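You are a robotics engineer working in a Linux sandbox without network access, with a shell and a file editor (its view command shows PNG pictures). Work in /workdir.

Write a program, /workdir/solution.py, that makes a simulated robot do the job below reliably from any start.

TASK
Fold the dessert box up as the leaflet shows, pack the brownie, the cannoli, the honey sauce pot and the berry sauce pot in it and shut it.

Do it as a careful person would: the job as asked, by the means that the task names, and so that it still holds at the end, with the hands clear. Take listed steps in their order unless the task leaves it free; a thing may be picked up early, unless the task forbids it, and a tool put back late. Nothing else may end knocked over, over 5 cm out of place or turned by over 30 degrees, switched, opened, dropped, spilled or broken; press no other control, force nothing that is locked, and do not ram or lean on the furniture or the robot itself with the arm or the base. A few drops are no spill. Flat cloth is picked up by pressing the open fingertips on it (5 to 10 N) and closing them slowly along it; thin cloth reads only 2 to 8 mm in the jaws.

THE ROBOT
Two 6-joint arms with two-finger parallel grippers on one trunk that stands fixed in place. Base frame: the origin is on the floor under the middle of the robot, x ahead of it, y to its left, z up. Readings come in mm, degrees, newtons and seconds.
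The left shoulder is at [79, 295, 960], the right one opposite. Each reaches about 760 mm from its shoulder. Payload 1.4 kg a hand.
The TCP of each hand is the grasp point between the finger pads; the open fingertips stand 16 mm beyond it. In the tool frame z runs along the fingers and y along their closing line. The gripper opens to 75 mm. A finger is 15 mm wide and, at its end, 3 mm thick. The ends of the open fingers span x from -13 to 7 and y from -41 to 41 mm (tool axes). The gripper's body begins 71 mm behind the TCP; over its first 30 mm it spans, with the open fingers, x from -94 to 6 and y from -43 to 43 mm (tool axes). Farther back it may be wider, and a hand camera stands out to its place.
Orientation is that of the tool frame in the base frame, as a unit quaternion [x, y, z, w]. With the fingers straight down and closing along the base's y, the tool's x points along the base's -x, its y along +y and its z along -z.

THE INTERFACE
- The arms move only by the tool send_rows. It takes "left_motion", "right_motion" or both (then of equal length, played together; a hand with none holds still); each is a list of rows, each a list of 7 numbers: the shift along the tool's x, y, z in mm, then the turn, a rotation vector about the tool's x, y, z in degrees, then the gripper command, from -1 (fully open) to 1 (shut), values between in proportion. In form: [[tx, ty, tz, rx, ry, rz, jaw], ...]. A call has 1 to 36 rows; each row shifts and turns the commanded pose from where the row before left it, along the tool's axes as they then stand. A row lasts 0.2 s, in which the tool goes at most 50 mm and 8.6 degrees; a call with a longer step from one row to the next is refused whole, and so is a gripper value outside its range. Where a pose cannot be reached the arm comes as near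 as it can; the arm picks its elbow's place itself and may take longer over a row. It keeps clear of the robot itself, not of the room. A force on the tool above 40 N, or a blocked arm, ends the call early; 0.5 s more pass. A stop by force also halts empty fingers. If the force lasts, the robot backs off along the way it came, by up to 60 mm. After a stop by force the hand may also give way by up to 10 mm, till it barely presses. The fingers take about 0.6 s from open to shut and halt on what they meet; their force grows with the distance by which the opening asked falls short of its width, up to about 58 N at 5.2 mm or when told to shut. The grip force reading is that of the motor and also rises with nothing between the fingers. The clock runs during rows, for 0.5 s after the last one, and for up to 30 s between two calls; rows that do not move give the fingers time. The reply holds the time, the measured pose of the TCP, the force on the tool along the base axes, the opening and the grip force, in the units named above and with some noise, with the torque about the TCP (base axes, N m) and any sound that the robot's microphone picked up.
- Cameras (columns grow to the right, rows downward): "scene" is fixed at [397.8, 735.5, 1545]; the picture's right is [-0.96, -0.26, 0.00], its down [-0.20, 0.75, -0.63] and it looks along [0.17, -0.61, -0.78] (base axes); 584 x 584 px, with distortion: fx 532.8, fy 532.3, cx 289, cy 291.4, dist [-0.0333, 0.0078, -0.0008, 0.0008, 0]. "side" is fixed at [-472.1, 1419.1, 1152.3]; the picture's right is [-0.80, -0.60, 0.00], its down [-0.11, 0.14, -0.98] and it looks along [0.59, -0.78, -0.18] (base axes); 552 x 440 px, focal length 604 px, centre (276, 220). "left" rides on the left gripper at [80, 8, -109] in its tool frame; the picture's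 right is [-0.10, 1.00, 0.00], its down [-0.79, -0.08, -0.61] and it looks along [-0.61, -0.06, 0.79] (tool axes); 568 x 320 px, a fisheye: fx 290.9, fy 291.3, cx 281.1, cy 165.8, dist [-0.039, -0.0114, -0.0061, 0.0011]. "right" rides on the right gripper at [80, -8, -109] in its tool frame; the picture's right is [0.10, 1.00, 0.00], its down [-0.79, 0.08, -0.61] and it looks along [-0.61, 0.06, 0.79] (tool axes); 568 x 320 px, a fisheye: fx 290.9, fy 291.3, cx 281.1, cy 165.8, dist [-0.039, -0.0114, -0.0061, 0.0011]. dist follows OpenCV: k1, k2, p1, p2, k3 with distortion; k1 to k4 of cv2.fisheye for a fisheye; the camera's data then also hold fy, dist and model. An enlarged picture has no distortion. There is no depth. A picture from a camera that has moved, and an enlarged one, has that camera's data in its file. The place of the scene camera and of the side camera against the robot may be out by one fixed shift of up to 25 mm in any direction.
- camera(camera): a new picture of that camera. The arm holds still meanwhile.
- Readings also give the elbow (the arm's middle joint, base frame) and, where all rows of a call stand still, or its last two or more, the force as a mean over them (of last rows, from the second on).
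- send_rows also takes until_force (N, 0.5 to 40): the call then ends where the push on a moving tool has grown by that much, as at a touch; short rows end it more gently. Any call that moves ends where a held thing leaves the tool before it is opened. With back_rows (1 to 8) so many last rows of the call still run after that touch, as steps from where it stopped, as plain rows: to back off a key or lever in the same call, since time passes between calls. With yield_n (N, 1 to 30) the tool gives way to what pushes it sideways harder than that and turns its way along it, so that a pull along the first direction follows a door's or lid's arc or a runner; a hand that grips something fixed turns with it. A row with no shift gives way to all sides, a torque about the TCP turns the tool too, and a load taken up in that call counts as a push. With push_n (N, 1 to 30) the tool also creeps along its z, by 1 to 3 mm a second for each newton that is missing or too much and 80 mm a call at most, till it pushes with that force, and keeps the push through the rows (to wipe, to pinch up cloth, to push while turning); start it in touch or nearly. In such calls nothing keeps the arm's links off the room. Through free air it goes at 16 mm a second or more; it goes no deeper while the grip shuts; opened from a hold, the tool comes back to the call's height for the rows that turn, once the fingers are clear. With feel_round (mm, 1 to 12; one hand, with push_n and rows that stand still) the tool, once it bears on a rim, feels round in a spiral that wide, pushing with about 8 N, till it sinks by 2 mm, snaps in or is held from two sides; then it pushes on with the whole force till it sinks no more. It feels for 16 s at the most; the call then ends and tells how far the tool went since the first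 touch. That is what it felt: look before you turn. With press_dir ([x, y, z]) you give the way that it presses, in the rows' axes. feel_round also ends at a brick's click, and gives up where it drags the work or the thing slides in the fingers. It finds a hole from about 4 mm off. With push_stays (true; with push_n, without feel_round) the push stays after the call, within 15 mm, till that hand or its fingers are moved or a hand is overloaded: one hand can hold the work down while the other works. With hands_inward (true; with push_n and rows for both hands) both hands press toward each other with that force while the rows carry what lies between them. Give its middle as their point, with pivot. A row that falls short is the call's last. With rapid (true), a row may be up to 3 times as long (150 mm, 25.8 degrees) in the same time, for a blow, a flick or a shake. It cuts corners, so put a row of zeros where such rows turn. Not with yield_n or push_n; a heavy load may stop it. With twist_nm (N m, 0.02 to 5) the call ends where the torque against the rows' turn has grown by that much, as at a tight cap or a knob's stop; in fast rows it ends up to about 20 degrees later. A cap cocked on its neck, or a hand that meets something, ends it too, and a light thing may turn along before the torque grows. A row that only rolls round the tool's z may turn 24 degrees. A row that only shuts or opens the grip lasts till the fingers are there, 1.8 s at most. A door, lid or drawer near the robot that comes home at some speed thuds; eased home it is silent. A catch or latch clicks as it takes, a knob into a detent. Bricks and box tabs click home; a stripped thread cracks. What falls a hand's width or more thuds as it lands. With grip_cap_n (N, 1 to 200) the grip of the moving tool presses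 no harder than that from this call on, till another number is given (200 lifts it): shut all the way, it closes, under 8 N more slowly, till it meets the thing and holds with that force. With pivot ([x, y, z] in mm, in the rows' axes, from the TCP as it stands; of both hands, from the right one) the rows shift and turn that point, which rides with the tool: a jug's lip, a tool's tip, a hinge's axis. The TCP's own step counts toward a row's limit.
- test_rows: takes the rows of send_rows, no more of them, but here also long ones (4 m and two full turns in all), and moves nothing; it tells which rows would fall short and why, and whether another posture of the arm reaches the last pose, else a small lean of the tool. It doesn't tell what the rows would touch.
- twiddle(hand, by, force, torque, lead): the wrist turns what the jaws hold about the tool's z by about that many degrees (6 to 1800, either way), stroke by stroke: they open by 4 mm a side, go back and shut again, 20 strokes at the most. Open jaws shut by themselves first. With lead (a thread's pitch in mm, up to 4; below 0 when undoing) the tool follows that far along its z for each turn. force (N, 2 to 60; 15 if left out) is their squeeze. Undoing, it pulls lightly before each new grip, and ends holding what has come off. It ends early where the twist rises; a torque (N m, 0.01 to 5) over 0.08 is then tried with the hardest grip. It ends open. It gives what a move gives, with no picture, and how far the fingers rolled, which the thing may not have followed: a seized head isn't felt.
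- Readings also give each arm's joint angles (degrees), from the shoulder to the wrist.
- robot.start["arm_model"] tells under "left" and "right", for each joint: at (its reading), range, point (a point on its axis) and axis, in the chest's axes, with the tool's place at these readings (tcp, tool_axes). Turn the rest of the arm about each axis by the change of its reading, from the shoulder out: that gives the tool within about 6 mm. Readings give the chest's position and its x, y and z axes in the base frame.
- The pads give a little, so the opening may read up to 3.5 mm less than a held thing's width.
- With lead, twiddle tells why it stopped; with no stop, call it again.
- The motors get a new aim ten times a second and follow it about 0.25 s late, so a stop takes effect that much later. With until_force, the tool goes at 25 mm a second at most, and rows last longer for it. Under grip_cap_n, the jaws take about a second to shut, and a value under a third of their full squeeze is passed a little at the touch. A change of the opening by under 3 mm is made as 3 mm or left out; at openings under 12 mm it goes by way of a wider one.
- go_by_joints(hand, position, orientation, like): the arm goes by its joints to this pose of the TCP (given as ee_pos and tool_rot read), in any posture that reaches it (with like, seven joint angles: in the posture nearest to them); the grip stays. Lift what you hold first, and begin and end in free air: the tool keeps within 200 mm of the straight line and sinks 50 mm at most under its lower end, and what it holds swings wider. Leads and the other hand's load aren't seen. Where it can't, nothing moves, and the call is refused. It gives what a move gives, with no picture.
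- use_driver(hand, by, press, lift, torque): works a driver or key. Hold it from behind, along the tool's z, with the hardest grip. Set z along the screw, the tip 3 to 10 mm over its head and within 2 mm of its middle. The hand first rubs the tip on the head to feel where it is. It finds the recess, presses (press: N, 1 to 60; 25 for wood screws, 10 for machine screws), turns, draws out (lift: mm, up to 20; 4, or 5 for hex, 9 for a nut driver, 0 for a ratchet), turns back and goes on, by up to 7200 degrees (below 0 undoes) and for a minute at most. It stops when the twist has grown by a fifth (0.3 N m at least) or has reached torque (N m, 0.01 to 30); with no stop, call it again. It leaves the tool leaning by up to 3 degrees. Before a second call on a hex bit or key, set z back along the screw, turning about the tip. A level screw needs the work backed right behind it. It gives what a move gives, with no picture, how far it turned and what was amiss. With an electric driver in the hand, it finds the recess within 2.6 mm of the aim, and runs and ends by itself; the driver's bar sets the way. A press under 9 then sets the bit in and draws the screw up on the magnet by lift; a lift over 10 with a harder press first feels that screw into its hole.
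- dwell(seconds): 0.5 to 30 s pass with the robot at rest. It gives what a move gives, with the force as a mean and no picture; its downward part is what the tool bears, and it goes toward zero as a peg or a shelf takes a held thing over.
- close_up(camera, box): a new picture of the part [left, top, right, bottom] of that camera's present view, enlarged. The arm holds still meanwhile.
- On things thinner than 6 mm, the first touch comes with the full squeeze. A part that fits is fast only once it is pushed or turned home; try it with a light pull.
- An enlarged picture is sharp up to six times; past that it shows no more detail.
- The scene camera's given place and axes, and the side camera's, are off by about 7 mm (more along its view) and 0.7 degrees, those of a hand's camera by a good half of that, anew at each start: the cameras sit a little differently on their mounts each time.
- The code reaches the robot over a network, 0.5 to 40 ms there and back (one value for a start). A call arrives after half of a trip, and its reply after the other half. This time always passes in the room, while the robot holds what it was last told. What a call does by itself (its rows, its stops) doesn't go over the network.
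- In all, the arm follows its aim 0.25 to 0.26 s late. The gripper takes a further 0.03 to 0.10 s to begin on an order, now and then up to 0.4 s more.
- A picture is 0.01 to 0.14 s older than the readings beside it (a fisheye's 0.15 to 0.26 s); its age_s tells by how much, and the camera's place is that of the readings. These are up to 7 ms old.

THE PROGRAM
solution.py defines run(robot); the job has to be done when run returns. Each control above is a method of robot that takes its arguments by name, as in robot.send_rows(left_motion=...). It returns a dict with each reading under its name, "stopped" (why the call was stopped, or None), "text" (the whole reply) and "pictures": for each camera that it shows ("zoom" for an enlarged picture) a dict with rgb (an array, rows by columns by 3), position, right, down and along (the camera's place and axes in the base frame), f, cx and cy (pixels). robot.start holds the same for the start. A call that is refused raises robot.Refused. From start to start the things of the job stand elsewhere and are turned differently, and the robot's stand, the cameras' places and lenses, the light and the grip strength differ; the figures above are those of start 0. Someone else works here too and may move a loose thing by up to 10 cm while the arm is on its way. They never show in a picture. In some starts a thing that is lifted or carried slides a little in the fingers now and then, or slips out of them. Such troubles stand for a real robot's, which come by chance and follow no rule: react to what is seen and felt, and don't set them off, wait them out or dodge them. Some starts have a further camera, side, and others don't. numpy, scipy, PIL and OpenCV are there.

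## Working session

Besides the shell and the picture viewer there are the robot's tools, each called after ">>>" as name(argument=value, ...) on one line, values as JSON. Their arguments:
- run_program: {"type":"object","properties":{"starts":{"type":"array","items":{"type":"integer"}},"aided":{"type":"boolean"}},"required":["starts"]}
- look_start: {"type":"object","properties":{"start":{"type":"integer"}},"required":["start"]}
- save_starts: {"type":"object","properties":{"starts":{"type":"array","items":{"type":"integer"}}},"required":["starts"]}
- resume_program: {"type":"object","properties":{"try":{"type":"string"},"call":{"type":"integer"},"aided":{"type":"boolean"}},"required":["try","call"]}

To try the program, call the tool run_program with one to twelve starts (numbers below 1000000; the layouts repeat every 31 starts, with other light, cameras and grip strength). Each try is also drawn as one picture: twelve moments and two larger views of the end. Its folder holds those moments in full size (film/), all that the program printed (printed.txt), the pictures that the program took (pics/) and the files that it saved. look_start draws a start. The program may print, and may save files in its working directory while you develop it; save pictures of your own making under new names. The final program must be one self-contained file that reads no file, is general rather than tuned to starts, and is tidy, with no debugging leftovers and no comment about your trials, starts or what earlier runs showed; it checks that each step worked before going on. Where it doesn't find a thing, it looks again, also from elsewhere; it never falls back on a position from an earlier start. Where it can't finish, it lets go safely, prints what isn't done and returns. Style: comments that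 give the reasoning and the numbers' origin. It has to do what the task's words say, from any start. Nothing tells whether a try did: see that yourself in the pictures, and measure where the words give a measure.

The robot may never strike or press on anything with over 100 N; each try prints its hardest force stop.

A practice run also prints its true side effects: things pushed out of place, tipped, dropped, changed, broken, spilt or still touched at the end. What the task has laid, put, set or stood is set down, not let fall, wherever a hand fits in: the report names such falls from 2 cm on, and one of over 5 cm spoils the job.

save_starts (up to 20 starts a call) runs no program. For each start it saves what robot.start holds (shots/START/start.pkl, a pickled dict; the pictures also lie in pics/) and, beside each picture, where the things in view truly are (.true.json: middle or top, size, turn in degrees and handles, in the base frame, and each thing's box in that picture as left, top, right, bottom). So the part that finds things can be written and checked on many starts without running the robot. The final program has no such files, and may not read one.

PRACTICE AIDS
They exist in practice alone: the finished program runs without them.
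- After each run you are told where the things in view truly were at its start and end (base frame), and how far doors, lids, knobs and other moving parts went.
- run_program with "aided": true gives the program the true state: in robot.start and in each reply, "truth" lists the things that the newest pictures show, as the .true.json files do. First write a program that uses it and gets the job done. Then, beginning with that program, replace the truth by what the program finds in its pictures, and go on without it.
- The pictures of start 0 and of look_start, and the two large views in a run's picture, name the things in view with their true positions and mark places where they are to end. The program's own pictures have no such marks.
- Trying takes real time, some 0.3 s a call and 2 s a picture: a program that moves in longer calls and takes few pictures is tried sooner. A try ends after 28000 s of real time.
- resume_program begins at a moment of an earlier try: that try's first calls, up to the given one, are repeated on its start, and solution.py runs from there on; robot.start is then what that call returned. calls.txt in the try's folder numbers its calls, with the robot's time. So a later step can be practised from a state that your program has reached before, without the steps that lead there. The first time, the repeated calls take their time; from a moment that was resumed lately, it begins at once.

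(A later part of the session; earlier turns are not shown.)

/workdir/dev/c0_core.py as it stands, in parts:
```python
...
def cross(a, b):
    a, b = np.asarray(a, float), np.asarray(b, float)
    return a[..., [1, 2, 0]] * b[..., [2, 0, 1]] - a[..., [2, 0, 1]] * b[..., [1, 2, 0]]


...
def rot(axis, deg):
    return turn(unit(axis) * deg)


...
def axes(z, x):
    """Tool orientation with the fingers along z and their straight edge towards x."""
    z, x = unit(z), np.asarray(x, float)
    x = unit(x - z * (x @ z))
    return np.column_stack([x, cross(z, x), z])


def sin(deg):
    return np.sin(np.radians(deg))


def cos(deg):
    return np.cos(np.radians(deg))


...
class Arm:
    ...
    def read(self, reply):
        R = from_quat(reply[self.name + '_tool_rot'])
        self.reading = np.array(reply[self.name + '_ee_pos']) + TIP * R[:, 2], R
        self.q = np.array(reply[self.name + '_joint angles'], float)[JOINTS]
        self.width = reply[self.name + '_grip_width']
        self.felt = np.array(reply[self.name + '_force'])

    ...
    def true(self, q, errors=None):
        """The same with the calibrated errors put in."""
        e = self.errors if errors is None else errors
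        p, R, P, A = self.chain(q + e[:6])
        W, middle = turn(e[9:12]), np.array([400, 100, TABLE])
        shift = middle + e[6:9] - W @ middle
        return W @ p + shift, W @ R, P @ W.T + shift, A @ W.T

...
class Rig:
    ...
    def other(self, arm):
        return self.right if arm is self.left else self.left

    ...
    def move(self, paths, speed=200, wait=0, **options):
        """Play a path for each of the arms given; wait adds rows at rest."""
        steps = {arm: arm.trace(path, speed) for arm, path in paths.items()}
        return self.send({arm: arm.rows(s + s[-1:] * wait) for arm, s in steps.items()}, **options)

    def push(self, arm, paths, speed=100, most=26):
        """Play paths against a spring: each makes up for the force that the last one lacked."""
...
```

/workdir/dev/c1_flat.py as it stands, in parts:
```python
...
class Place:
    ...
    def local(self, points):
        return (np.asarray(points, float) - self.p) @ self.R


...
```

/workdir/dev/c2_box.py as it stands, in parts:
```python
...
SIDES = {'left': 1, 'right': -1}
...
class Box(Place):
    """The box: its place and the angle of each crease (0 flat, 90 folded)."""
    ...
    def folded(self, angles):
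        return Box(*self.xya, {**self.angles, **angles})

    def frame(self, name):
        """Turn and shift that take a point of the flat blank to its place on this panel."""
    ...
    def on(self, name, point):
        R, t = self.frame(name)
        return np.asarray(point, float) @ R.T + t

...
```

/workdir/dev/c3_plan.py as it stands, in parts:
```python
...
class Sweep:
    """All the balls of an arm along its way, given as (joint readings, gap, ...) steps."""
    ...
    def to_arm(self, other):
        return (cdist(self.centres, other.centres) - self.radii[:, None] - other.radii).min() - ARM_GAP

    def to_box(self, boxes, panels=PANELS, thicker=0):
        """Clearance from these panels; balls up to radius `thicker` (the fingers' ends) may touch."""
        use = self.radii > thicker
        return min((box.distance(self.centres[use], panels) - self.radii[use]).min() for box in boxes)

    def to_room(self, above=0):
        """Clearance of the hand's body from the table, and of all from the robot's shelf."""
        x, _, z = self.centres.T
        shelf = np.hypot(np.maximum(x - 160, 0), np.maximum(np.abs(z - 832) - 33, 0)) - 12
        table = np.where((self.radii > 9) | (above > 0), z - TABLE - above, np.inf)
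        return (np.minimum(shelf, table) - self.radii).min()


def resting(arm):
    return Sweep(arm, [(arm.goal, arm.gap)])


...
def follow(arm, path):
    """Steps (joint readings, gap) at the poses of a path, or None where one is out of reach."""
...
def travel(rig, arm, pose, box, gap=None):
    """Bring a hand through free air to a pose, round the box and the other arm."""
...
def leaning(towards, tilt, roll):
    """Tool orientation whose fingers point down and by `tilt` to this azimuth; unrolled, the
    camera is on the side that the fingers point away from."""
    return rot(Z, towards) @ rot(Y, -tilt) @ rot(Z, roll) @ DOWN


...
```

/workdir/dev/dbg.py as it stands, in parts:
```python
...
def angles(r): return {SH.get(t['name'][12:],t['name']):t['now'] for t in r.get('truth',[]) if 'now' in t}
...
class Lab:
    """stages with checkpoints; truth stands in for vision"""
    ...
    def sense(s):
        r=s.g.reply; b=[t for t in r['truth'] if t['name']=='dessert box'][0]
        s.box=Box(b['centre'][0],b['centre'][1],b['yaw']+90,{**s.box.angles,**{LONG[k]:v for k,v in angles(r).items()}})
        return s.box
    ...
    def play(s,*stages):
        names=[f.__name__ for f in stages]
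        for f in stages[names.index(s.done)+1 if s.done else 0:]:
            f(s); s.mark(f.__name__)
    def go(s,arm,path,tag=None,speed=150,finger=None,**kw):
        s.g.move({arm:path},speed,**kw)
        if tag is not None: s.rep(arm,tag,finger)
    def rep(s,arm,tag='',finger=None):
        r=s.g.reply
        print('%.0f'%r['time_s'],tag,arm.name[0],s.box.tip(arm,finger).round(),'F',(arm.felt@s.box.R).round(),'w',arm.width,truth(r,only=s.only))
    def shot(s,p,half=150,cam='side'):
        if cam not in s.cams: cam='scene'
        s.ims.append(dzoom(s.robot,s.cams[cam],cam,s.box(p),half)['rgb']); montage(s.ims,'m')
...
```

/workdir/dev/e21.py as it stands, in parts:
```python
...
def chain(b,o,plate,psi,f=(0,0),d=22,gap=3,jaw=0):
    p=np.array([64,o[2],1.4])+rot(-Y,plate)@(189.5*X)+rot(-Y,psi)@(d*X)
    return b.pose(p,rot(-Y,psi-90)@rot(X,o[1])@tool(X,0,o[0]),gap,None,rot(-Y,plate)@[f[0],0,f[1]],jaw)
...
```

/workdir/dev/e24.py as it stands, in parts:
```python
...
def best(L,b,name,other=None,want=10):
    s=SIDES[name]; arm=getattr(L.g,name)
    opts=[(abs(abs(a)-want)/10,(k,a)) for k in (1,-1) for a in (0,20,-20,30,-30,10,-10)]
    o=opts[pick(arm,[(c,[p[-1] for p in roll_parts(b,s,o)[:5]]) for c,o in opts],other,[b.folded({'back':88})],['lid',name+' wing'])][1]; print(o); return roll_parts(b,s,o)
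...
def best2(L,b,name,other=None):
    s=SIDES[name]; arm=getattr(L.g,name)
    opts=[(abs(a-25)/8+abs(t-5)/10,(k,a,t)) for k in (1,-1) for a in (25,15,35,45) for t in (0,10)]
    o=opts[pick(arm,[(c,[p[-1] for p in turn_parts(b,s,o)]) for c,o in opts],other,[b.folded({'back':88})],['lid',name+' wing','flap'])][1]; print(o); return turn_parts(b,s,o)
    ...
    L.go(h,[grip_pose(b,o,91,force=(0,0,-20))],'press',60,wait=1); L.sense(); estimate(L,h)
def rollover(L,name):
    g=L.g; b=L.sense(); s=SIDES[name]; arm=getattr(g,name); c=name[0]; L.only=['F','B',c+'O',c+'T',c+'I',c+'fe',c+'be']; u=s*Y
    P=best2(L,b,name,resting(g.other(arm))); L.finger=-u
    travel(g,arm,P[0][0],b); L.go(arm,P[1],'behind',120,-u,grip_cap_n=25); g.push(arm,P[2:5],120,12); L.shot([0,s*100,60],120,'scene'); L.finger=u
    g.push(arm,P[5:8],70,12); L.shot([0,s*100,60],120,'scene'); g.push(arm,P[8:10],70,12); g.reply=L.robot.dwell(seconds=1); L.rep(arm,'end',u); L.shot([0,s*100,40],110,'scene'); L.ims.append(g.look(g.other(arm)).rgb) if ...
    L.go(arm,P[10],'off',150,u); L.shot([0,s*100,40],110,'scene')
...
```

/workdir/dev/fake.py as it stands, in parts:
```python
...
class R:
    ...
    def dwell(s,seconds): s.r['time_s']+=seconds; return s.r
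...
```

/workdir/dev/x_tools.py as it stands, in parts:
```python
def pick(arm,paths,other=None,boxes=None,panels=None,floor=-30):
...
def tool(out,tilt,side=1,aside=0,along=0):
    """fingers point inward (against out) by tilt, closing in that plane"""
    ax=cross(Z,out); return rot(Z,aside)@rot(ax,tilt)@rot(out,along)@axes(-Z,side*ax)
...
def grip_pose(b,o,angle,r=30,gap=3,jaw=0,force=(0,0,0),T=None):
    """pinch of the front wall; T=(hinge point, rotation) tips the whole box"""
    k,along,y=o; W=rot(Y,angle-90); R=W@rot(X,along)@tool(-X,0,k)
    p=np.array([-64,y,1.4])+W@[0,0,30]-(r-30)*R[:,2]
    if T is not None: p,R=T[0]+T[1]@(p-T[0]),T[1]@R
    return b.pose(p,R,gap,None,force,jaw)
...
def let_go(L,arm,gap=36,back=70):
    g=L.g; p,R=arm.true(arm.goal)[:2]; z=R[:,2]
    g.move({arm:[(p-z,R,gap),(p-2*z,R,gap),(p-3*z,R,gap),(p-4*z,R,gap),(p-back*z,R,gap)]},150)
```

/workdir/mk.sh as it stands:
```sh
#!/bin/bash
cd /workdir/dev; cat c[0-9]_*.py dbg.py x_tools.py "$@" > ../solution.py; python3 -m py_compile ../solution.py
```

>>> resume_program(try="043_start21", call=76, aided=true)

```text
start 21: the program crashed; ended at 234 s after 47 calls; force stops 0; side effects: dessert box front is still touched; picture: runs/044_start21/film.png
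truly, at the start (base frame, mm): dessert box middle [386.0, 152.0, 741.0], turned -87.0 degrees; brownie middle [471.0, -182.0, 762.0], turned -103.0 degrees; dessert box inside top [390.0, 152.0, 743.0], turned -87.0 degrees; cannoli middle [546.0, -178.0, 763.0], turned -91.0 degrees; honey sauce pot middle [399.0, -141.0, 762.0], turned -95.0 degrees; berry sauce pot middle [329.0, -190.0, 762.0], turned -95.0 degrees; dessert box front wall middle [290.0, 147.0, 741.0], turned to 0.0 degrees (shut 90.0, open 0.0); dessert box right front ear middle [297.0, 19.0, 741.0], turned to -0.0 degrees (shut 90.0, open 0.0); dessert box right outer wall middle [392.0, 16.0, 741.0], turned to 0.0 degrees (shut 90.0, open 0.0); dessert box left front ear middle [284.0, 276.0, 741.0], turned to -0.0 degrees (shut 90.0, open 0.0); dessert box left outer wall middle [379.0, 288.0, 741.0], turned to 0.0 degrees (shut 90.0, open 0.0); dessert box right wall top middle [394.0, -20.0, 741.0], turned to 0.0 degrees (shut 90.0, open 0.0); dessert box back wall middle [482.0, 157.0, 741.0], turned to -0.0 degrees (shut 90.0, open 0.0); dessert box left wall top middle [378.0, 324.0, 741.0], turned to 0.0 degrees (shut 90.0, open 0.0); dessert box right inner wall middle [396.0, -55.0, 741.0], turned to 0.0 degrees (shut 90.0, open 0.0); dessert box right back ear middle [487.0, 28.0, 741.0], turned to 0.0 degrees (shut 90.0, open 0.0)
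truly, at the end (base frame, mm): dessert box middle [434.0, 132.0, 742.0], turned -84.0 degrees; brownie middle [471.0, -182.0, 762.0], turned -103.0 degrees; dessert box inside top [438.0, 132.0, 743.0], turned -84.0 degrees; cannoli middle [546.0, -179.0, 763.0], turned -91.0 degrees; honey sauce pot middle [399.0, -141.0, 762.0], turned -95.0 degrees; berry sauce pot middle [329.0, -191.0, 762.0], turned -95.0 degrees; dessert box right inner wall middle [448.0, 11.0, 820.0], turned to 61.1 degrees (shut 90.0, open 0.0); dessert box front wall middle [370.0, 125.0, 774.0], turned to 89.2 degrees (shut 90.0, open 0.0); dessert box right wall top middle [450.0, -12.0, 796.0], turned to 25.5 degrees (shut 90.0, open 0.0); dessert box right front ear middle [410.0, 27.0, 773.0], turned to 87.5 degrees (shut 90.0, open 0.0); dessert box left front ear middle [355.0, 252.0, 773.0], turned to -1.1 degrees (shut 90.0, open 0.0); dessert box right outer wall middle [448.0, 9.0, 767.0], turned to 51.4 degrees (shut 90.0, open 0.0); dessert box right back ear middle [490.0, 32.0, 779.0], turned to 77.9 degrees (shut 90.0, open 0.0); dessert box right lid wing middle [542.0, 27.0, 866.0], turned to 1.1 degrees (shut 90.0, open 0.0); dessert box left outer wall middle [419.0, 267.0, 742.0], turned to 0.1 degrees (shut 90.0, open 0.0); dessert box back wall middle [506.0, 140.0, 773.0], turned to 75.8 degrees (shut 90.0, open 0.0)
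truly, parts that move: dessert box front wall turns from 90 (shut) to 0 (open) degrees: 0 at the start, 0 to 90.6 on the way, 89.2 at the end; dessert box right front ear turns from 90 (shut) to 0 (open) degrees: -0 at the start, -0 to 150.3 on the way, 87.5 at the end; dessert box right outer wall turns from 90 (shut) to 0 (open) degrees: 0 at the start, 0 to 90.4 on the way, 51.4 at the end; dessert box left front ear turns from 90 (shut) to 0 (open) degrees: -0 at the start, -1.1 to -0 on the way, -1.1 at the end; dessert box left outer wall turns from 90 (shut) to 0 (open) degrees: 0 at the start, 0 to 1.4 on the way, 0.1 at the end; dessert box right wall top turns from 90 (shut) to 0 (open) degrees: 0 at the start, -0.2 to 51.7 on the way, 25.5 at the end; dessert box back wall turns from 90 (shut) to 0 (open) degrees: -0 at the start, -0 to 93.6 on the way, 75.8 at the end; dessert box left wall top turns from 90 (shut) to 0 (open) degrees: 0 at the start, 0 to 0.3 on the way, 0.2 at the end
=15 rT=8 rbe=78 rfe=88
  est [450.8 168.4] -15.5 90 z 36.8 true [452. 168. -15.]
## runder: call 97 t 198.4 box(452,168,742,y-15,t0) B=71 F=91 rI=8 rO=15 rT=8 rbe=78 rfe=88
pick 19.0 8 [47. 25. 84. 28.]
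(-1, 20)
200 s1 r [ -14. -204.   72.] F [-1. -1. -5.] w 19.9 B=71 F=91 rI=8 rO=32 rT=9 rbe=78 rfe=88
201   push [ -18. -129.  122.] w75 e [-3.  3.  2.] f [-0.  1.  0.] B=71 F=91 rI=8 rO=72 rT=8 rbe=83 rfe=89
202   push [-16. -68. 106.] w75 e [-1. -2. -4.] f [ 0.  1. -1.] B=71 F=91 rI=15 rO=90 rT=25 rbe=93 rfe=90
203   push [-16. -55.  91.] w72 e [-1. -2. -3.] f [ 0.  0. -1.] B=71 F=91 rI=14 rO=90 rT=45 rbe=97 rfe=90
207 3s r [-16. -55.  91.] F [-2. -5.  3.] w 71.9 B=71 F=91 rI=14 rO=90 rT=46 rbe=97 rfe=90
209 off r [ -11. -175.  156.] F [ 2.  4. -3.] w 75.0 B=71 F=90 rI=1 rO=49 rT=23 rfe=88
## rsweep: call 104 t 209.1 box(452,168,742,y-15,t0) B=71 F=90 rI=1 rO=49 rT=23 rfe=88 rw=1
215 drag l [-86. -32.  37.] F [3. 3. 2.] w 2.2 box(430,129,742,y4,t0) B=73 F=89
216 press l [-56.  32.  38.] F [ 3.  4. 13.] w 2.2 box(431,130,741,y5,t0) B=73 F=89
  est [428.7 127.5] 4.4 88 z 38.3 true [431. 130.   5.]
## rshift: call 107 t 216.4 box(431,130,741,y5,t0) B=73 F=89 lbe=-9 lfe=-1 rO=48 rfe=87
pick 11.075534081076942 15 [84. 26. 58. 14.]
(-1, 45, 10)
220 behind r [ -10. -189.   82.] F [0. 1. 2.] w 60.0 B=73 F=89 rI=1 rO=48 rT=23 rbe=78 rfe=87
222   push [ -5. -70. 105.] w60 e [-5.  2. -8.] f [-0.  2. -1.] B=73 F=89 rI=6 rO=90 rT=36 rbe=94 rfe=90
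223   push [ -4. -62.  87.] w66 e [-5. -8. -6.] f [-0.  0. -1.] B=73 F=89 rI=12 rO=90 rT=52 rbe=98 rfe=90
224   push [ -3. -55.  66.] w69 e [-3. -8. -5.] f [ 0.  0. -2.] B=73 F=89 rI=47 rO=90 rT=47 rbe=97 rfe=90
225   push [   3. -104.   46.] w60 e [3. 2. 1.] f [ 0.  0. -3.] B=73 F=89 rI=68 rO=90 rT=38 rbe=95 rfe=90
226   push [   5. -105.   43.] w48 e [ 5.  1. 10.] f [-1. -0. -2.] B=73 F=89 rI=85 rO=90 rT=31 rbe=93 rfe=90
227   push [   7. -104.   41.] w40 e [ 6.  4. 16.] f [ 0.  0. -3.] box(432,130,741,y5,t0) B=74 F=89 rI=101 rO=90 rT=22 rbe=92 rfe=90
229   push [  10. -105.   40.] w36 e [ 9.  9. 20.] f [ 0.  0. -1.] box(434,132,741,y6,t0) B=74 F=89 rI=106 rO=89 rT=20 rbe=89 rfe=90
229   push [  13. -104.   41.] w35 e [11. 15. 23.] f [ 2.  1. -4.] box(435,133,741,y7,t0) B=74 F=89 rI=107 rO=89 rT=20 rbe=89 rfe=90
231 end r [  13. -104.   41.] F [-7. -2. 17.] w 35.0 B=75 F=89 rI=108 rO=89 rT=21 rbe=89 rfe=90
  !! 233.5 stopped in row 6 (right hand): the held thing left the tool; the commanded pose is now the measured one
stop
```

```bash
cd /workdir; head -32 runs/044_start21/printed.txt | cut -c1-170
```

```text
pick 19.0 16 [105.  60.  47.  59.]
(-65, -80, 25, -30, 0)
pick 20 0 [92. 32. 90. 35.]
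(-80, -20, 50, 90, 30)
165 55 r [ -37. -119.   34.] F [-4. -8.  1.] w 0.0 box(446,168,741,y-16,t0) B=80 F=81 rbe=-12 rfe=79 rw=1
166 85 r [-34. -98.  36.] F [-3. -8.  2.] w 0.0 B=80 F=81 rbe=-12 rfe=111 rw=1
167 110 r [-35. -83.  36.] F [-3. -8.  1.] w 0.0 box(446,168,742,y-16,t0) B=80 F=81 rbe=-12 rfe=127 rw=1
167 135 r [-47. -69.  33.] F [-2. -7.  1.] w 0.0 B=80 F=81 rbe=-12 rfe=149
173 5s r [-47. -69.  33.] F [-2. -7.  1.] w 0.0 box(446,169,742,y-16,t0) B=80 F=81 rbe=-12 rfe=150
174 off r [ -54. -153.   23.] F [ 3.  5. -2.] w 0.0 box(446,169,741,y-16,t0) B=80 F=81 rbe=-12 rfe=88
181 55 r [  27. -117.   30.] F [ 4.  4. -4.] w 0.0 B=84 F=81 rbe=76 rfe=88 rw=1
182 85 r [ 25. -94.  39.] F [-2. -4.  1.] w 0.0 B=83 F=81 rbe=105 rfe=88 rw=1
183 110 r [ 32. -74.  46.] F [-1. -6.  2.] w 0.0 B=72 F=81 rbe=125 rfe=88 rw=1
184 135 r [ 43. -70.  41.] F [-3. -8.  2.] w 0.0 B=69 F=81 rbe=135 rfe=88 rw=1
189 5s r [ 43. -70.  41.] F [-3. -8.  2.] w 0.0 B=69 F=81 rbe=135 rfe=88 rw=1
191 off r [  56. -157.   20.] F [ 4.  3. -4.] w 0.0 F=81 rbe=78 rfe=88 rw=1
## rears: call 92 t 190.6 box(446,169,741,y-16,t0) F=81 rbe=78 rfe=88 rw=1
pick 19.0 8 [43. 22. 95. 28.]
(-1, 20)
195 lift l [-48.  36.  84.] F [-1.  0. -3.] w 2.2 box(459,166,765,y-16,t21) B=71 F=69 rfe=88
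196 under r [ -16. -228.    7.] F [-2. -3.  4.] w 0.0 box(458,166,765,y-16,t21) F=69 rbe=78 rfe=88
198 down l [-59.  35.  37.] F [ 3.  2. 24.] w 2.2 box(452,168,742,y-15,t0) B=71 F=91 rI=8 rO=15 rT=8 rbe=78 rfe=88
  est [450.8 168.4] -15.5 90 z 36.8 true [452. 168. -15.]
## runder: call 97 t 198.4 box(452,168,742,y-15,t0) B=71 F=91 rI=8 rO=15 rT=8 rbe=78 rfe=88
pick 19.0 8 [47. 25. 84. 28.]
(-1, 20)
200 s1 r [ -14. -204.   72.] F [-1. -1. -5.] w 19.9 B=71 F=91 rI=8 rO=32 rT=9 rbe=78 rfe=88
201   push [ -18. -129.  122.] w75 e [-3.  3.  2.] f [-0.  1.  0.] B=71 F=91 rI=8 rO=72 rT=8 rbe=83 rfe=89
202   push [-16. -68. 106.] w75 e [-1. -2. -4.] f [ 0.  1. -1.] B=71 F=91 rI=15 rO=90 rT=25 rbe=93 rfe=90
203   push [-16. -55.  91.] w72 e [-1. -2. -3.] f [ 0.  0. -1.] B=71 F=91 rI=14 rO=90 rT=45 rbe=97 rfe=90
207 3s r [-16. -55.  91.] F [-2. -5.  3.] w 71.9 B=71 F=91 rI=14 rO=90 rT=46 rbe=97 rfe=90
209 off r [ -11. -175.  156.] F [ 2.  4. -3.] w 75.0 B=71 F=90 rI=1 rO=49 rT=23 rfe=88
```

View /workdir/runs/044_start21/m.png

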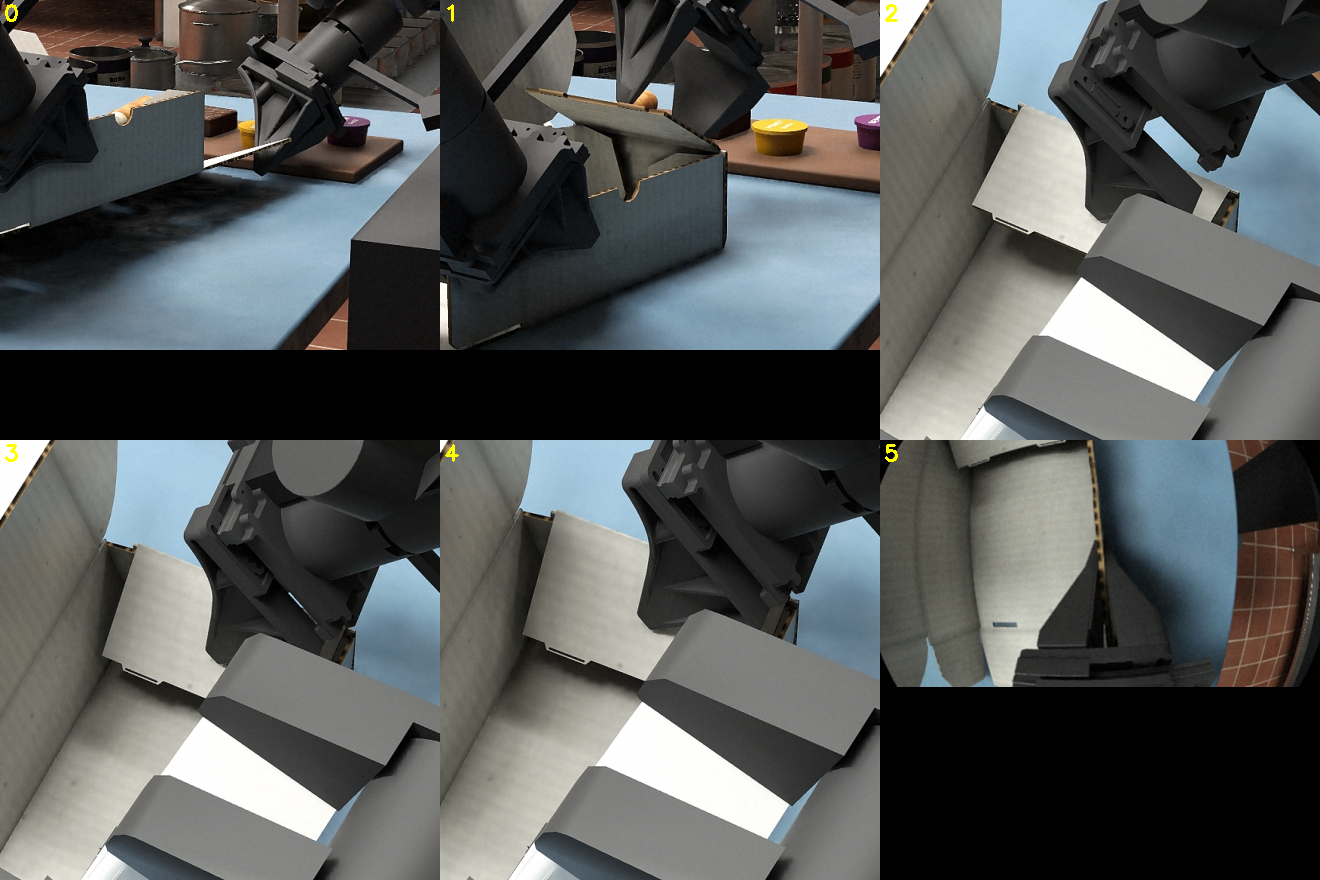

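```bash
cd /workdir
python3 - <<'E'
s=open('dev/e24.py').read()
s=s[:s.index('def rollover(')]
s+='''def side_only(L,name): c=name[0]; L.only=['F','B','lid',c+'w',c+'O',c+'T',c+'I',c+'fe',c+'be']
def capture(L,name):
    g=L.g; b=L.sense(); s=SIDES[name]; arm=getattr(g,name); side_only(L,name); u=s*Y
    P=best2(L,b,name,resting(g.other(arm))); L.finger=-u
    travel(g,arm,P[0][0],b); L.go(arm,P[1],'behind',120,-u,grip_cap_n=25); g.push(arm,P[2:5],120,12); L.finger=u
    g.push(arm,P[5:7],70,12); g.reply=L.robot.dwell(seconds=3); L.rep(arm,'3s',u)
    p,R=P[5][0][:2]; L.go(arm,[(p,R,72),(p+25*Z,R,72),(p+b.R@(15*u+60*Z),R,72),(p+b.R@(15*u+90*Z),R,72)],'off',150,u); L.box=b.folded({name+' outer':52,name+' top':25,name+' inner':55}); L.sense()
def nudge_path(b,name,o):
    s=SIDES[name]; R=leaning(-s*o[0],o[1],s*o[2]); B=b.angles['back']
    def pose(a,f=0,out=0): return b.pose(b.local(b.folded({'back':a}).on('back',[112,s*82,-5-out])),R,0,None,[-f,0,0])
    p=pose(B,0,18); return [(p[0]-70*p[1][:,2],*p[1:]),p,pose(B,1),pose(92,6),pose(88,0),pose(88,0,20)]
def nudge(L,name):
    g=L.g; b=L.sense(); s=SIDES[name]; arm=getattr(g,name); side_only(L,name); best=-99,None
    for o in product((90,105,120),(35,50,60),(90,60,30,120,-90,-60,0)):
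        path=nudge_path(b,name,o); st=follow(arm,path)
        if st:
            sw=Sweep(arm,st); parts=[2*(sw.room-6),sw.to_room()-5,sw.to_arm(resting(g.other(arm))),min(Sweep(arm,st[i:i+1]).to_box([b.folded({'back':a})],['lid','flap',name+' wing',name+' outer',name+' inner']) for i,a in((0,b.angles['back']),(1,b.angles['back']),(2,b.angles['back']),(3,90)))+10]
            if min(parts)>best[0]: best=min(parts),o,np.round(parts)
    print('nudge',*best); P=nudge_path(b,name,best[1])
    travel(g,arm,P[0],b,0); L.go(arm,P[1:2],'behind',120); L.go(arm,P[2:4],'up',60,wait=4); p=P[5]; L.go(arm,[P[4],p,(p[0]-70*p[1][:,2],p[1])],'off',150); L.box=b.folded({'back':89}); L.sense()
def finish_parts(b,s,o,x=0):
    u=s*Y; ax=cross(u,Z); name='left' if s>0 else 'right'; a0=b.angles[name+' outer']
    R=rot(Y,-o[1])@tool(u,o[2],o[0])
    def at(z,gap,f=(0,0),jaw=None,y=106): return b.pose([x,s*y,z],R,gap,u,[0,s*f[0],f[1]],jaw)
    def up(outer,psi,gap=75,f=2,out=0,z=0):
        p=np.array([x,s*103,1.4+z])+rot(ax,outer)@(65*u)+rot(ax,psi)@(50*u-(6+out)*Z)
        return b.pose(p,R,gap,-u,rot(ax,psi)@(f*Z))
    psi=a0+b.angles[name+' top']+b.angles[name+' inner']
    return [[up(a0,psi,66,0,12,45)],[up(a0,psi,66,0,12)],[up(72,psi+22,66,2),up(90,psi+45,66,2.5)],[at(50,62,(-1,-3))],
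            [at(36,52,(-1,-3))],[at(26,36,(0,-2))],[at(22,20,(0,-1))],[at(20,9,(0,0),0)],[at(22,30,y=108),at(24,30,y=110),at(26,30,y=112),at(100,30,y=112)]]
def rollover(L,name):
    g=L.g; b=L.sense(); s=SIDES[name]; arm=getattr(g,name); side_only(L,name); u=s*Y
    opts=[(abs(a-25)/8+abs(t-5)/10,(k,a,t)) for k in (1,-1) for a in (25,15,35,45) for t in (0,10)]
    o=opts[pick(arm,[(c,[p[-1] for p in finish_parts(b,s,o)]) for c,o in opts],resting(g.other(arm)),[b.folded({'back':88})],['lid',name+' wing','flap'])][1]; print(o); P=finish_parts(b,s,o); L.finger=-u
    travel(g,arm,P[0][0],b); L.go(arm,P[1],'behind',120,-u,grip_cap_n=25); g.push(arm,P[2:3],120,12); L.finger=u
    g.push(arm,P[3:5],70,12); L.shot([0,s*100,60],120,'scene'); g.push(arm,P[5:8],70,12); g.reply=L.robot.dwell(seconds=1); L.rep(arm,'end',u); L.shot([0,s*100,40],110,'scene')
    p,R=arm.true(arm.goal)[:2]; L.go(arm,[(p,R,0)],'hard',50,u,grip_cap_n=50,wait=6)
    L.go(arm,[(p,R,30)],'open',50,u,wait=3); L.go(arm,P[8],'off',150,u); L.shot([0,s*100,40],110,'scene')
def rtake(L): 0
def rshift(L): L.box=Box(431,130,5,{**L.box.angles,'back':73,'front':89,'flap':62,'right outer':48,'right top':23,'right front ear':87,'right back ear':78}); L.g.move({L.g.left:[grip_pose(L.box,(1,-35,35),90)]})
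def rcapture(L): capture(L,'right')
def rnudge(L): nudge(L,'right')
def rroll(L): rollover(L,'right')
def run(robot):
    Lab(robot).play(rshift,rcapture,rnudge,rroll)
'''
open('dev/e25.py','w').write(s)
E
./mk.sh e25.py; time python3 dev/fake.py 21 v 2>&1 | grep -v '^[0-9]' | tail -12
```

```text
pick 9.26320771094022 15 [86. 26. 54. 12.]
(-1, 45, 10)
nudge -5.680234980997039 (90, 60, 30) [ 23.  12. 147.  -6.]
pick 17.0 15 [103.  26.  56.  21.]
(-1, 45, 10)
fake ok 21 45 s 25 calls
real	0m3.559s
user	0m3.367s
sys	0m0.127s
```

```bash
cd /workdir; python3 - <<'E'
s=open('dev/e25.py').read()
a=s.index('def nudge_path'); b=s.index('def finish_parts')
s=s[:a]+'''def chain(b,o,back,lid,tuck,f=0,d=32,gap=3,jaw=0):
    st=b.folded({'back':back,'lid':lid,'flap':tuck}); R=b.R.T@st.frame('flap')[0]
    a=np.array([cos(o[1]),sin(o[1]),0]); p=b.local(st.on('flap',[254+32,o[2],1.4]+(d-32)*a))
    return b.pose(p,R@axes(-a,o[0]*cross(Z,a)),gap,None,[-f,0,0],jaw)
def nudge(L,name):
    g=L.g; b=L.sense(); s=SIDES[name]; arm=getattr(g,name); side_only(L,name); L.only.append('tuck'); B=b.angles['back']; T=b.angles['flap']
    def parts(o): c=lambda *a,**k: chain(b,o,*a,**k); return [[c(B,0,T,d=95,gap=70,jaw=70)],[c(B,0,T,gap=70,jaw=70)],[c(B,0,T)],[c(85,4,T-8,1),c(92,7,T-8,1.5)]]
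    opts=[(abs(a)/10,(k,s*a,s*y)) for k in (1,-1) for a in (0,15,30,45,-15) for y in (30,)]
    o=opts[pick(arm,[(c,[p[-1] for p in parts(o)]) for c,o in opts],resting(g.other(arm)))][1]; P=parts(o); print(o)
    travel(g,arm,P[0][0],b); g.move({arm:P[1]},130); L.go(arm,P[2],'pinch',60,grip_cap_n=200,wait=3); L.go(arm,P[3],'pull',90,wait=3)
    let_go(L,arm,60,65); L.box=b.folded({'back':89}); L.sense()
'''+s[b:]
open('dev/e25.py','w').write(s)
E
./mk.sh e25.py; time python3 dev/fake.py 21 v 2>&1 | grep -v '^[0-9]' | tail -12
```

```text
pick 9.26320771094022 15 [86. 26. 54. 12.]
(-1, 45, 10)
pick 15.5 8 [ 81. 149.  28.  99.]
(-1, -45, -30)
pick 17.0 15 [103.  26.  56.  21.]
(-1, 45, 10)
fake ok 21 44 s 26 calls
real	0m1.134s
user	0m1.272s
sys	0m0.062s
```

>>> resume_program(try="044_start21", call=107, aided=true)

```text
start 21: the program ran to its end; ended at 262 s after 30 calls; force stops 0; side effects: dessert box front is still touched; picture: runs/045_start21/film.png
truly, at the start (base frame, mm): dessert box middle [386.0, 152.0, 741.0], turned -87.0 degrees; brownie middle [471.0, -182.0, 762.0], turned -103.0 degrees; dessert box inside top [390.0, 152.0, 743.0], turned -87.0 degrees; cannoli middle [546.0, -178.0, 763.0], turned -91.0 degrees; honey sauce pot middle [399.0, -141.0, 762.0], turned -95.0 degrees; berry sauce pot middle [329.0, -190.0, 762.0], turned -95.0 degrees; dessert box front wall middle [290.0, 147.0, 741.0], turned to 0.0 degrees (shut 90.0, open 0.0); dessert box right front ear middle [297.0, 19.0, 741.0], turned to -0.0 degrees (shut 90.0, open 0.0); dessert box right outer wall middle [392.0, 16.0, 741.0], turned to 0.0 degrees (shut 90.0, open 0.0); dessert box left front ear middle [284.0, 276.0, 741.0], turned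 to -0.0 degrees (shut 90.0, open 0.0); dessert box left outer wall middle [379.0, 288.0, 741.0], turned to 0.0 degrees (shut 90.0, open 0.0); dessert box right wall top middle [394.0, -20.0, 741.0], turned to 0.0 degrees (shut 90.0, open 0.0); dessert box back wall middle [482.0, 157.0, 741.0], turned to -0.0 degrees (shut 90.0, open 0.0); dessert box left wall top middle [378.0, 324.0, 741.0], turned to 0.0 degrees (shut 90.0, open 0.0); dessert box right inner wall middle [396.0, -55.0, 741.0], turned to 0.0 degrees (shut 90.0, open 0.0); dessert box right back ear middle [487.0, 28.0, 741.0], turned to 0.0 degrees (shut 90.0, open 0.0)
truly, at the end (base frame, mm): dessert box middle [430.0, 127.0, 741.0], turned -84.0 degrees; brownie middle [471.0, -182.0, 762.0], turned -103.0 degrees; dessert box inside top [434.0, 127.0, 743.0], turned -84.0 degrees; cannoli middle [546.0, -179.0, 763.0], turned -91.0 degrees; honey sauce pot middle [399.0, -141.0, 762.0], turned -95.0 degrees; berry sauce pot middle [329.0, -191.0, 762.0], turned -95.0 degrees; dessert box front wall middle [367.0, 120.0, 774.0], turned to 89.6 degrees (shut 90.0, open 0.0); dessert box right inner wall middle [443.0, 10.0, 816.0], turned to 68.9 degrees (shut 90.0, open 0.0); dessert box right wall top middle [446.0, -17.0, 796.0], turned to 27.6 degrees (shut 90.0, open 0.0); dessert box left front ear middle [352.0, 248.0, 773.0], turned to -1.1 degrees (shut 90.0, open 0.0); dessert box right front ear middle [406.0, 23.0, 773.0], turned to 87.5 degrees (shut 90.0, open 0.0); dessert box right lid wing middle [517.0, 19.0, 870.0], turned to -0.7 degrees (shut 90.0, open 0.0); dessert box right outer wall middle [444.0, 4.0, 767.0], turned to 51.3 degrees (shut 90.0, open 0.0); dessert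 box right back ear middle [480.0, 28.0, 775.0], turned to 83.3 degrees (shut 90.0, open 0.0); dessert box left outer wall middle [416.0, 262.0, 742.0], turned to 0.1 degrees (shut 90.0, open 0.0); dessert box lid middle [504.0, 135.0, 869.0], turned to 0.9 degrees (shut 90.0, open 0.0)
truly, parts that move: dessert box front wall turns from 90 (shut) to 0 (open) degrees: 0 at the start, 0 to 90.6 on the way, 89.6 at the end; dessert box right front ear turns from 90 (shut) to 0 (open) degrees: -0 at the start, -0 to 150.3 on the way, 87.5 at the end; dessert box right outer wall turns from 90 (shut) to 0 (open) degrees: 0 at the start, 0 to 90.4 on the way, 51.3 at the end; dessert box left front ear turns from 90 (shut) to 0 (open) degrees: -0 at the start, -1.1 to -0 on the way, -1.1 at the end; dessert box left outer wall turns from 90 (shut) to 0 (open) degrees: 0 at the start, 0 to 0.5 on the way, 0.1 at the end; dessert box right wall top turns from 90 (shut) to 0 (open) degrees: 0 at the start, -0.2 to 53.6 on the way, 27.6 at the end; dessert box back wall turns from 90 (shut) to 0 (open) degrees: -0 at the start, -0 to 91.6 on the way, 85.8 at the end; dessert box left wall top turns from 90 (shut) to 0 (open) degrees: 0 at the start, 0 to 0.3 on the way, 0.2 at the end
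-4. -61.  86.] w66 e [-4. -7. -7.] f [-0.  0. -1.] B=73 F=89 rI=12 rO=90 rT=54 rbe=98 rfe=90 rw=1
224   push [ -3. -56.  66.] w69 e [-3. -8. -5.] f [-0. -0. -1.] B=73 F=89 rI=47 rO=90 rT=47 rbe=97 rfe=90 rw=1
225   push [   3. -104.   46.] w60 e [3. 2. 0.] f [ 0.  0. -3.] B=73 F=89 rI=69 rO=90 rT=38 rbe=94 rfe=90 rw=1
226   push [   4. -105.   43.] w48 e [4. 1. 9.] f [-1. -0. -2.] B=73 F=89 rI=86 rO=90 rT=31 rbe=93 rfe=90 rw=1
229 3s r [   4. -105.   43.] F [-2. -1.  9.] w 47.9 B=74 F=89 rI=90 rO=90 rT=30 rbe=93 rfe=90 rw=1
231 off r [   3. -123.  137.] F [-0. -1. -2.] w 71.8 B=74 F=88 rI=49 rO=51 rT=26 rbe=78 rfe=88 rw=1
## rcapture: call 116 t 231.2 box(431,130,741,y5,t0) B=74 F=88 lfe=-1 rI=49 rO=51 rT=26 rbe=78 rfe=88 rw=1
pick 15.5 8 [ 81. 149.  27.  99.]
(-1, -45, -30)
238 pinch r [ 93. -29. 202.] F [-4. -4. -0.] w 2.2 B=75 F=88 rfe=88 rw=1 tuck=61
240 pull r [ 13. -30. 205.] F [ 6.  5. -0.] w 2.2 box(431,130,743,y5,t1) B=92 F=90 lid=5 rI=49 rfe=88 rw=-7 tuck=54
## rnudge: call 121 t 241.9 box(431,130,742,y5,t0) B=87 F=88 lbe=-9 lfe=-1 lid=1 rfe=88 tuck=58
pick 17.0 15 [100.  26.  60.  20.]
(-1, 45, 10)
247 behind r [  -8. -134.   91.] F [ 1. -0.  2.] w 66.2 box(431,130,741,y5,t0) B=87 F=88 rI=49 rO=48 rT=26 rbe=85 rfe=88
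248   push [ -9. -60.  63.] w66 e [ -9.  -6. -16.] f [-0.  0. -2.] B=86 F=88 rI=73 rO=76 rT=38 rbe=88 rfe=88
250   push [  -8. -110.   36.] w62 e [ -7.  -4. -14.] f [ 0.  1. -3.] B=86 F=88 rI=81 rO=82 rT=41 rbe=89 rfe=89
250   push [  -6. -106.   30.] w52 e [-6. -0. -6.] f [-1.  0. -1.] B=86 F=88 rI=84 rO=90 rT=43 rbe=90 rfe=90
252   push [  -5. -107.   18.] w36 e [-5. -1. -8.] f [ 0.  0. -2.] B=86 F=88 rI=100 rO=88 rT=50 rbe=89 rfe=89
253   push [  -5. -107.   16.] w20 e [-5. -1. -6.] f [-0. -0.  0.] B=86 F=88 rI=116 rO=90 rT=51 rbe=90 rfe=90
254   push [  -4. -108.   15.] w17 e [-5.  2. -4.] f [-0. -1.  2.] box(431,130,742,y5,t0) B=86 F=88 rI=118 rO=90 rT=52 rbe=90 rfe=90
255 end r [  -4. -108.   15.] F [1. 6. 1.] w 17.2 box(431,130,742,y6,t0) B=86 F=89 rI=119 rO=90 rT=52 rbe=90 rfe=90
257 hard r [  -2. -108.   16.] F [1. 9. 4.] w 14.2 box(431,128,742,y7,t0) B=86 F=89 rI=120 rO=90 rT=53 rbe=90 rfe=90
259 open r [   0. -111.   16.] F [1. 3. 3.] w 30.4 box(431,127,741,y7,t0) B=86 F=89 rI=111 rO=89 rT=45 rbe=89 rfe=90
261 off r [   3. -108.  105.] F [-0.  0. -3.] w 30.2 box(430,127,741,y6,t0) F=90 lid=1 rI=69 rO=51 rT=28 rbe=83 rfe=88
## rroll: call 137 t 261.9 box(430,127,741,y6,t0) F=90 lfe=-1 lid=1 rI=69 rO=51 rT=28 rbe=83 rfe=88
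```

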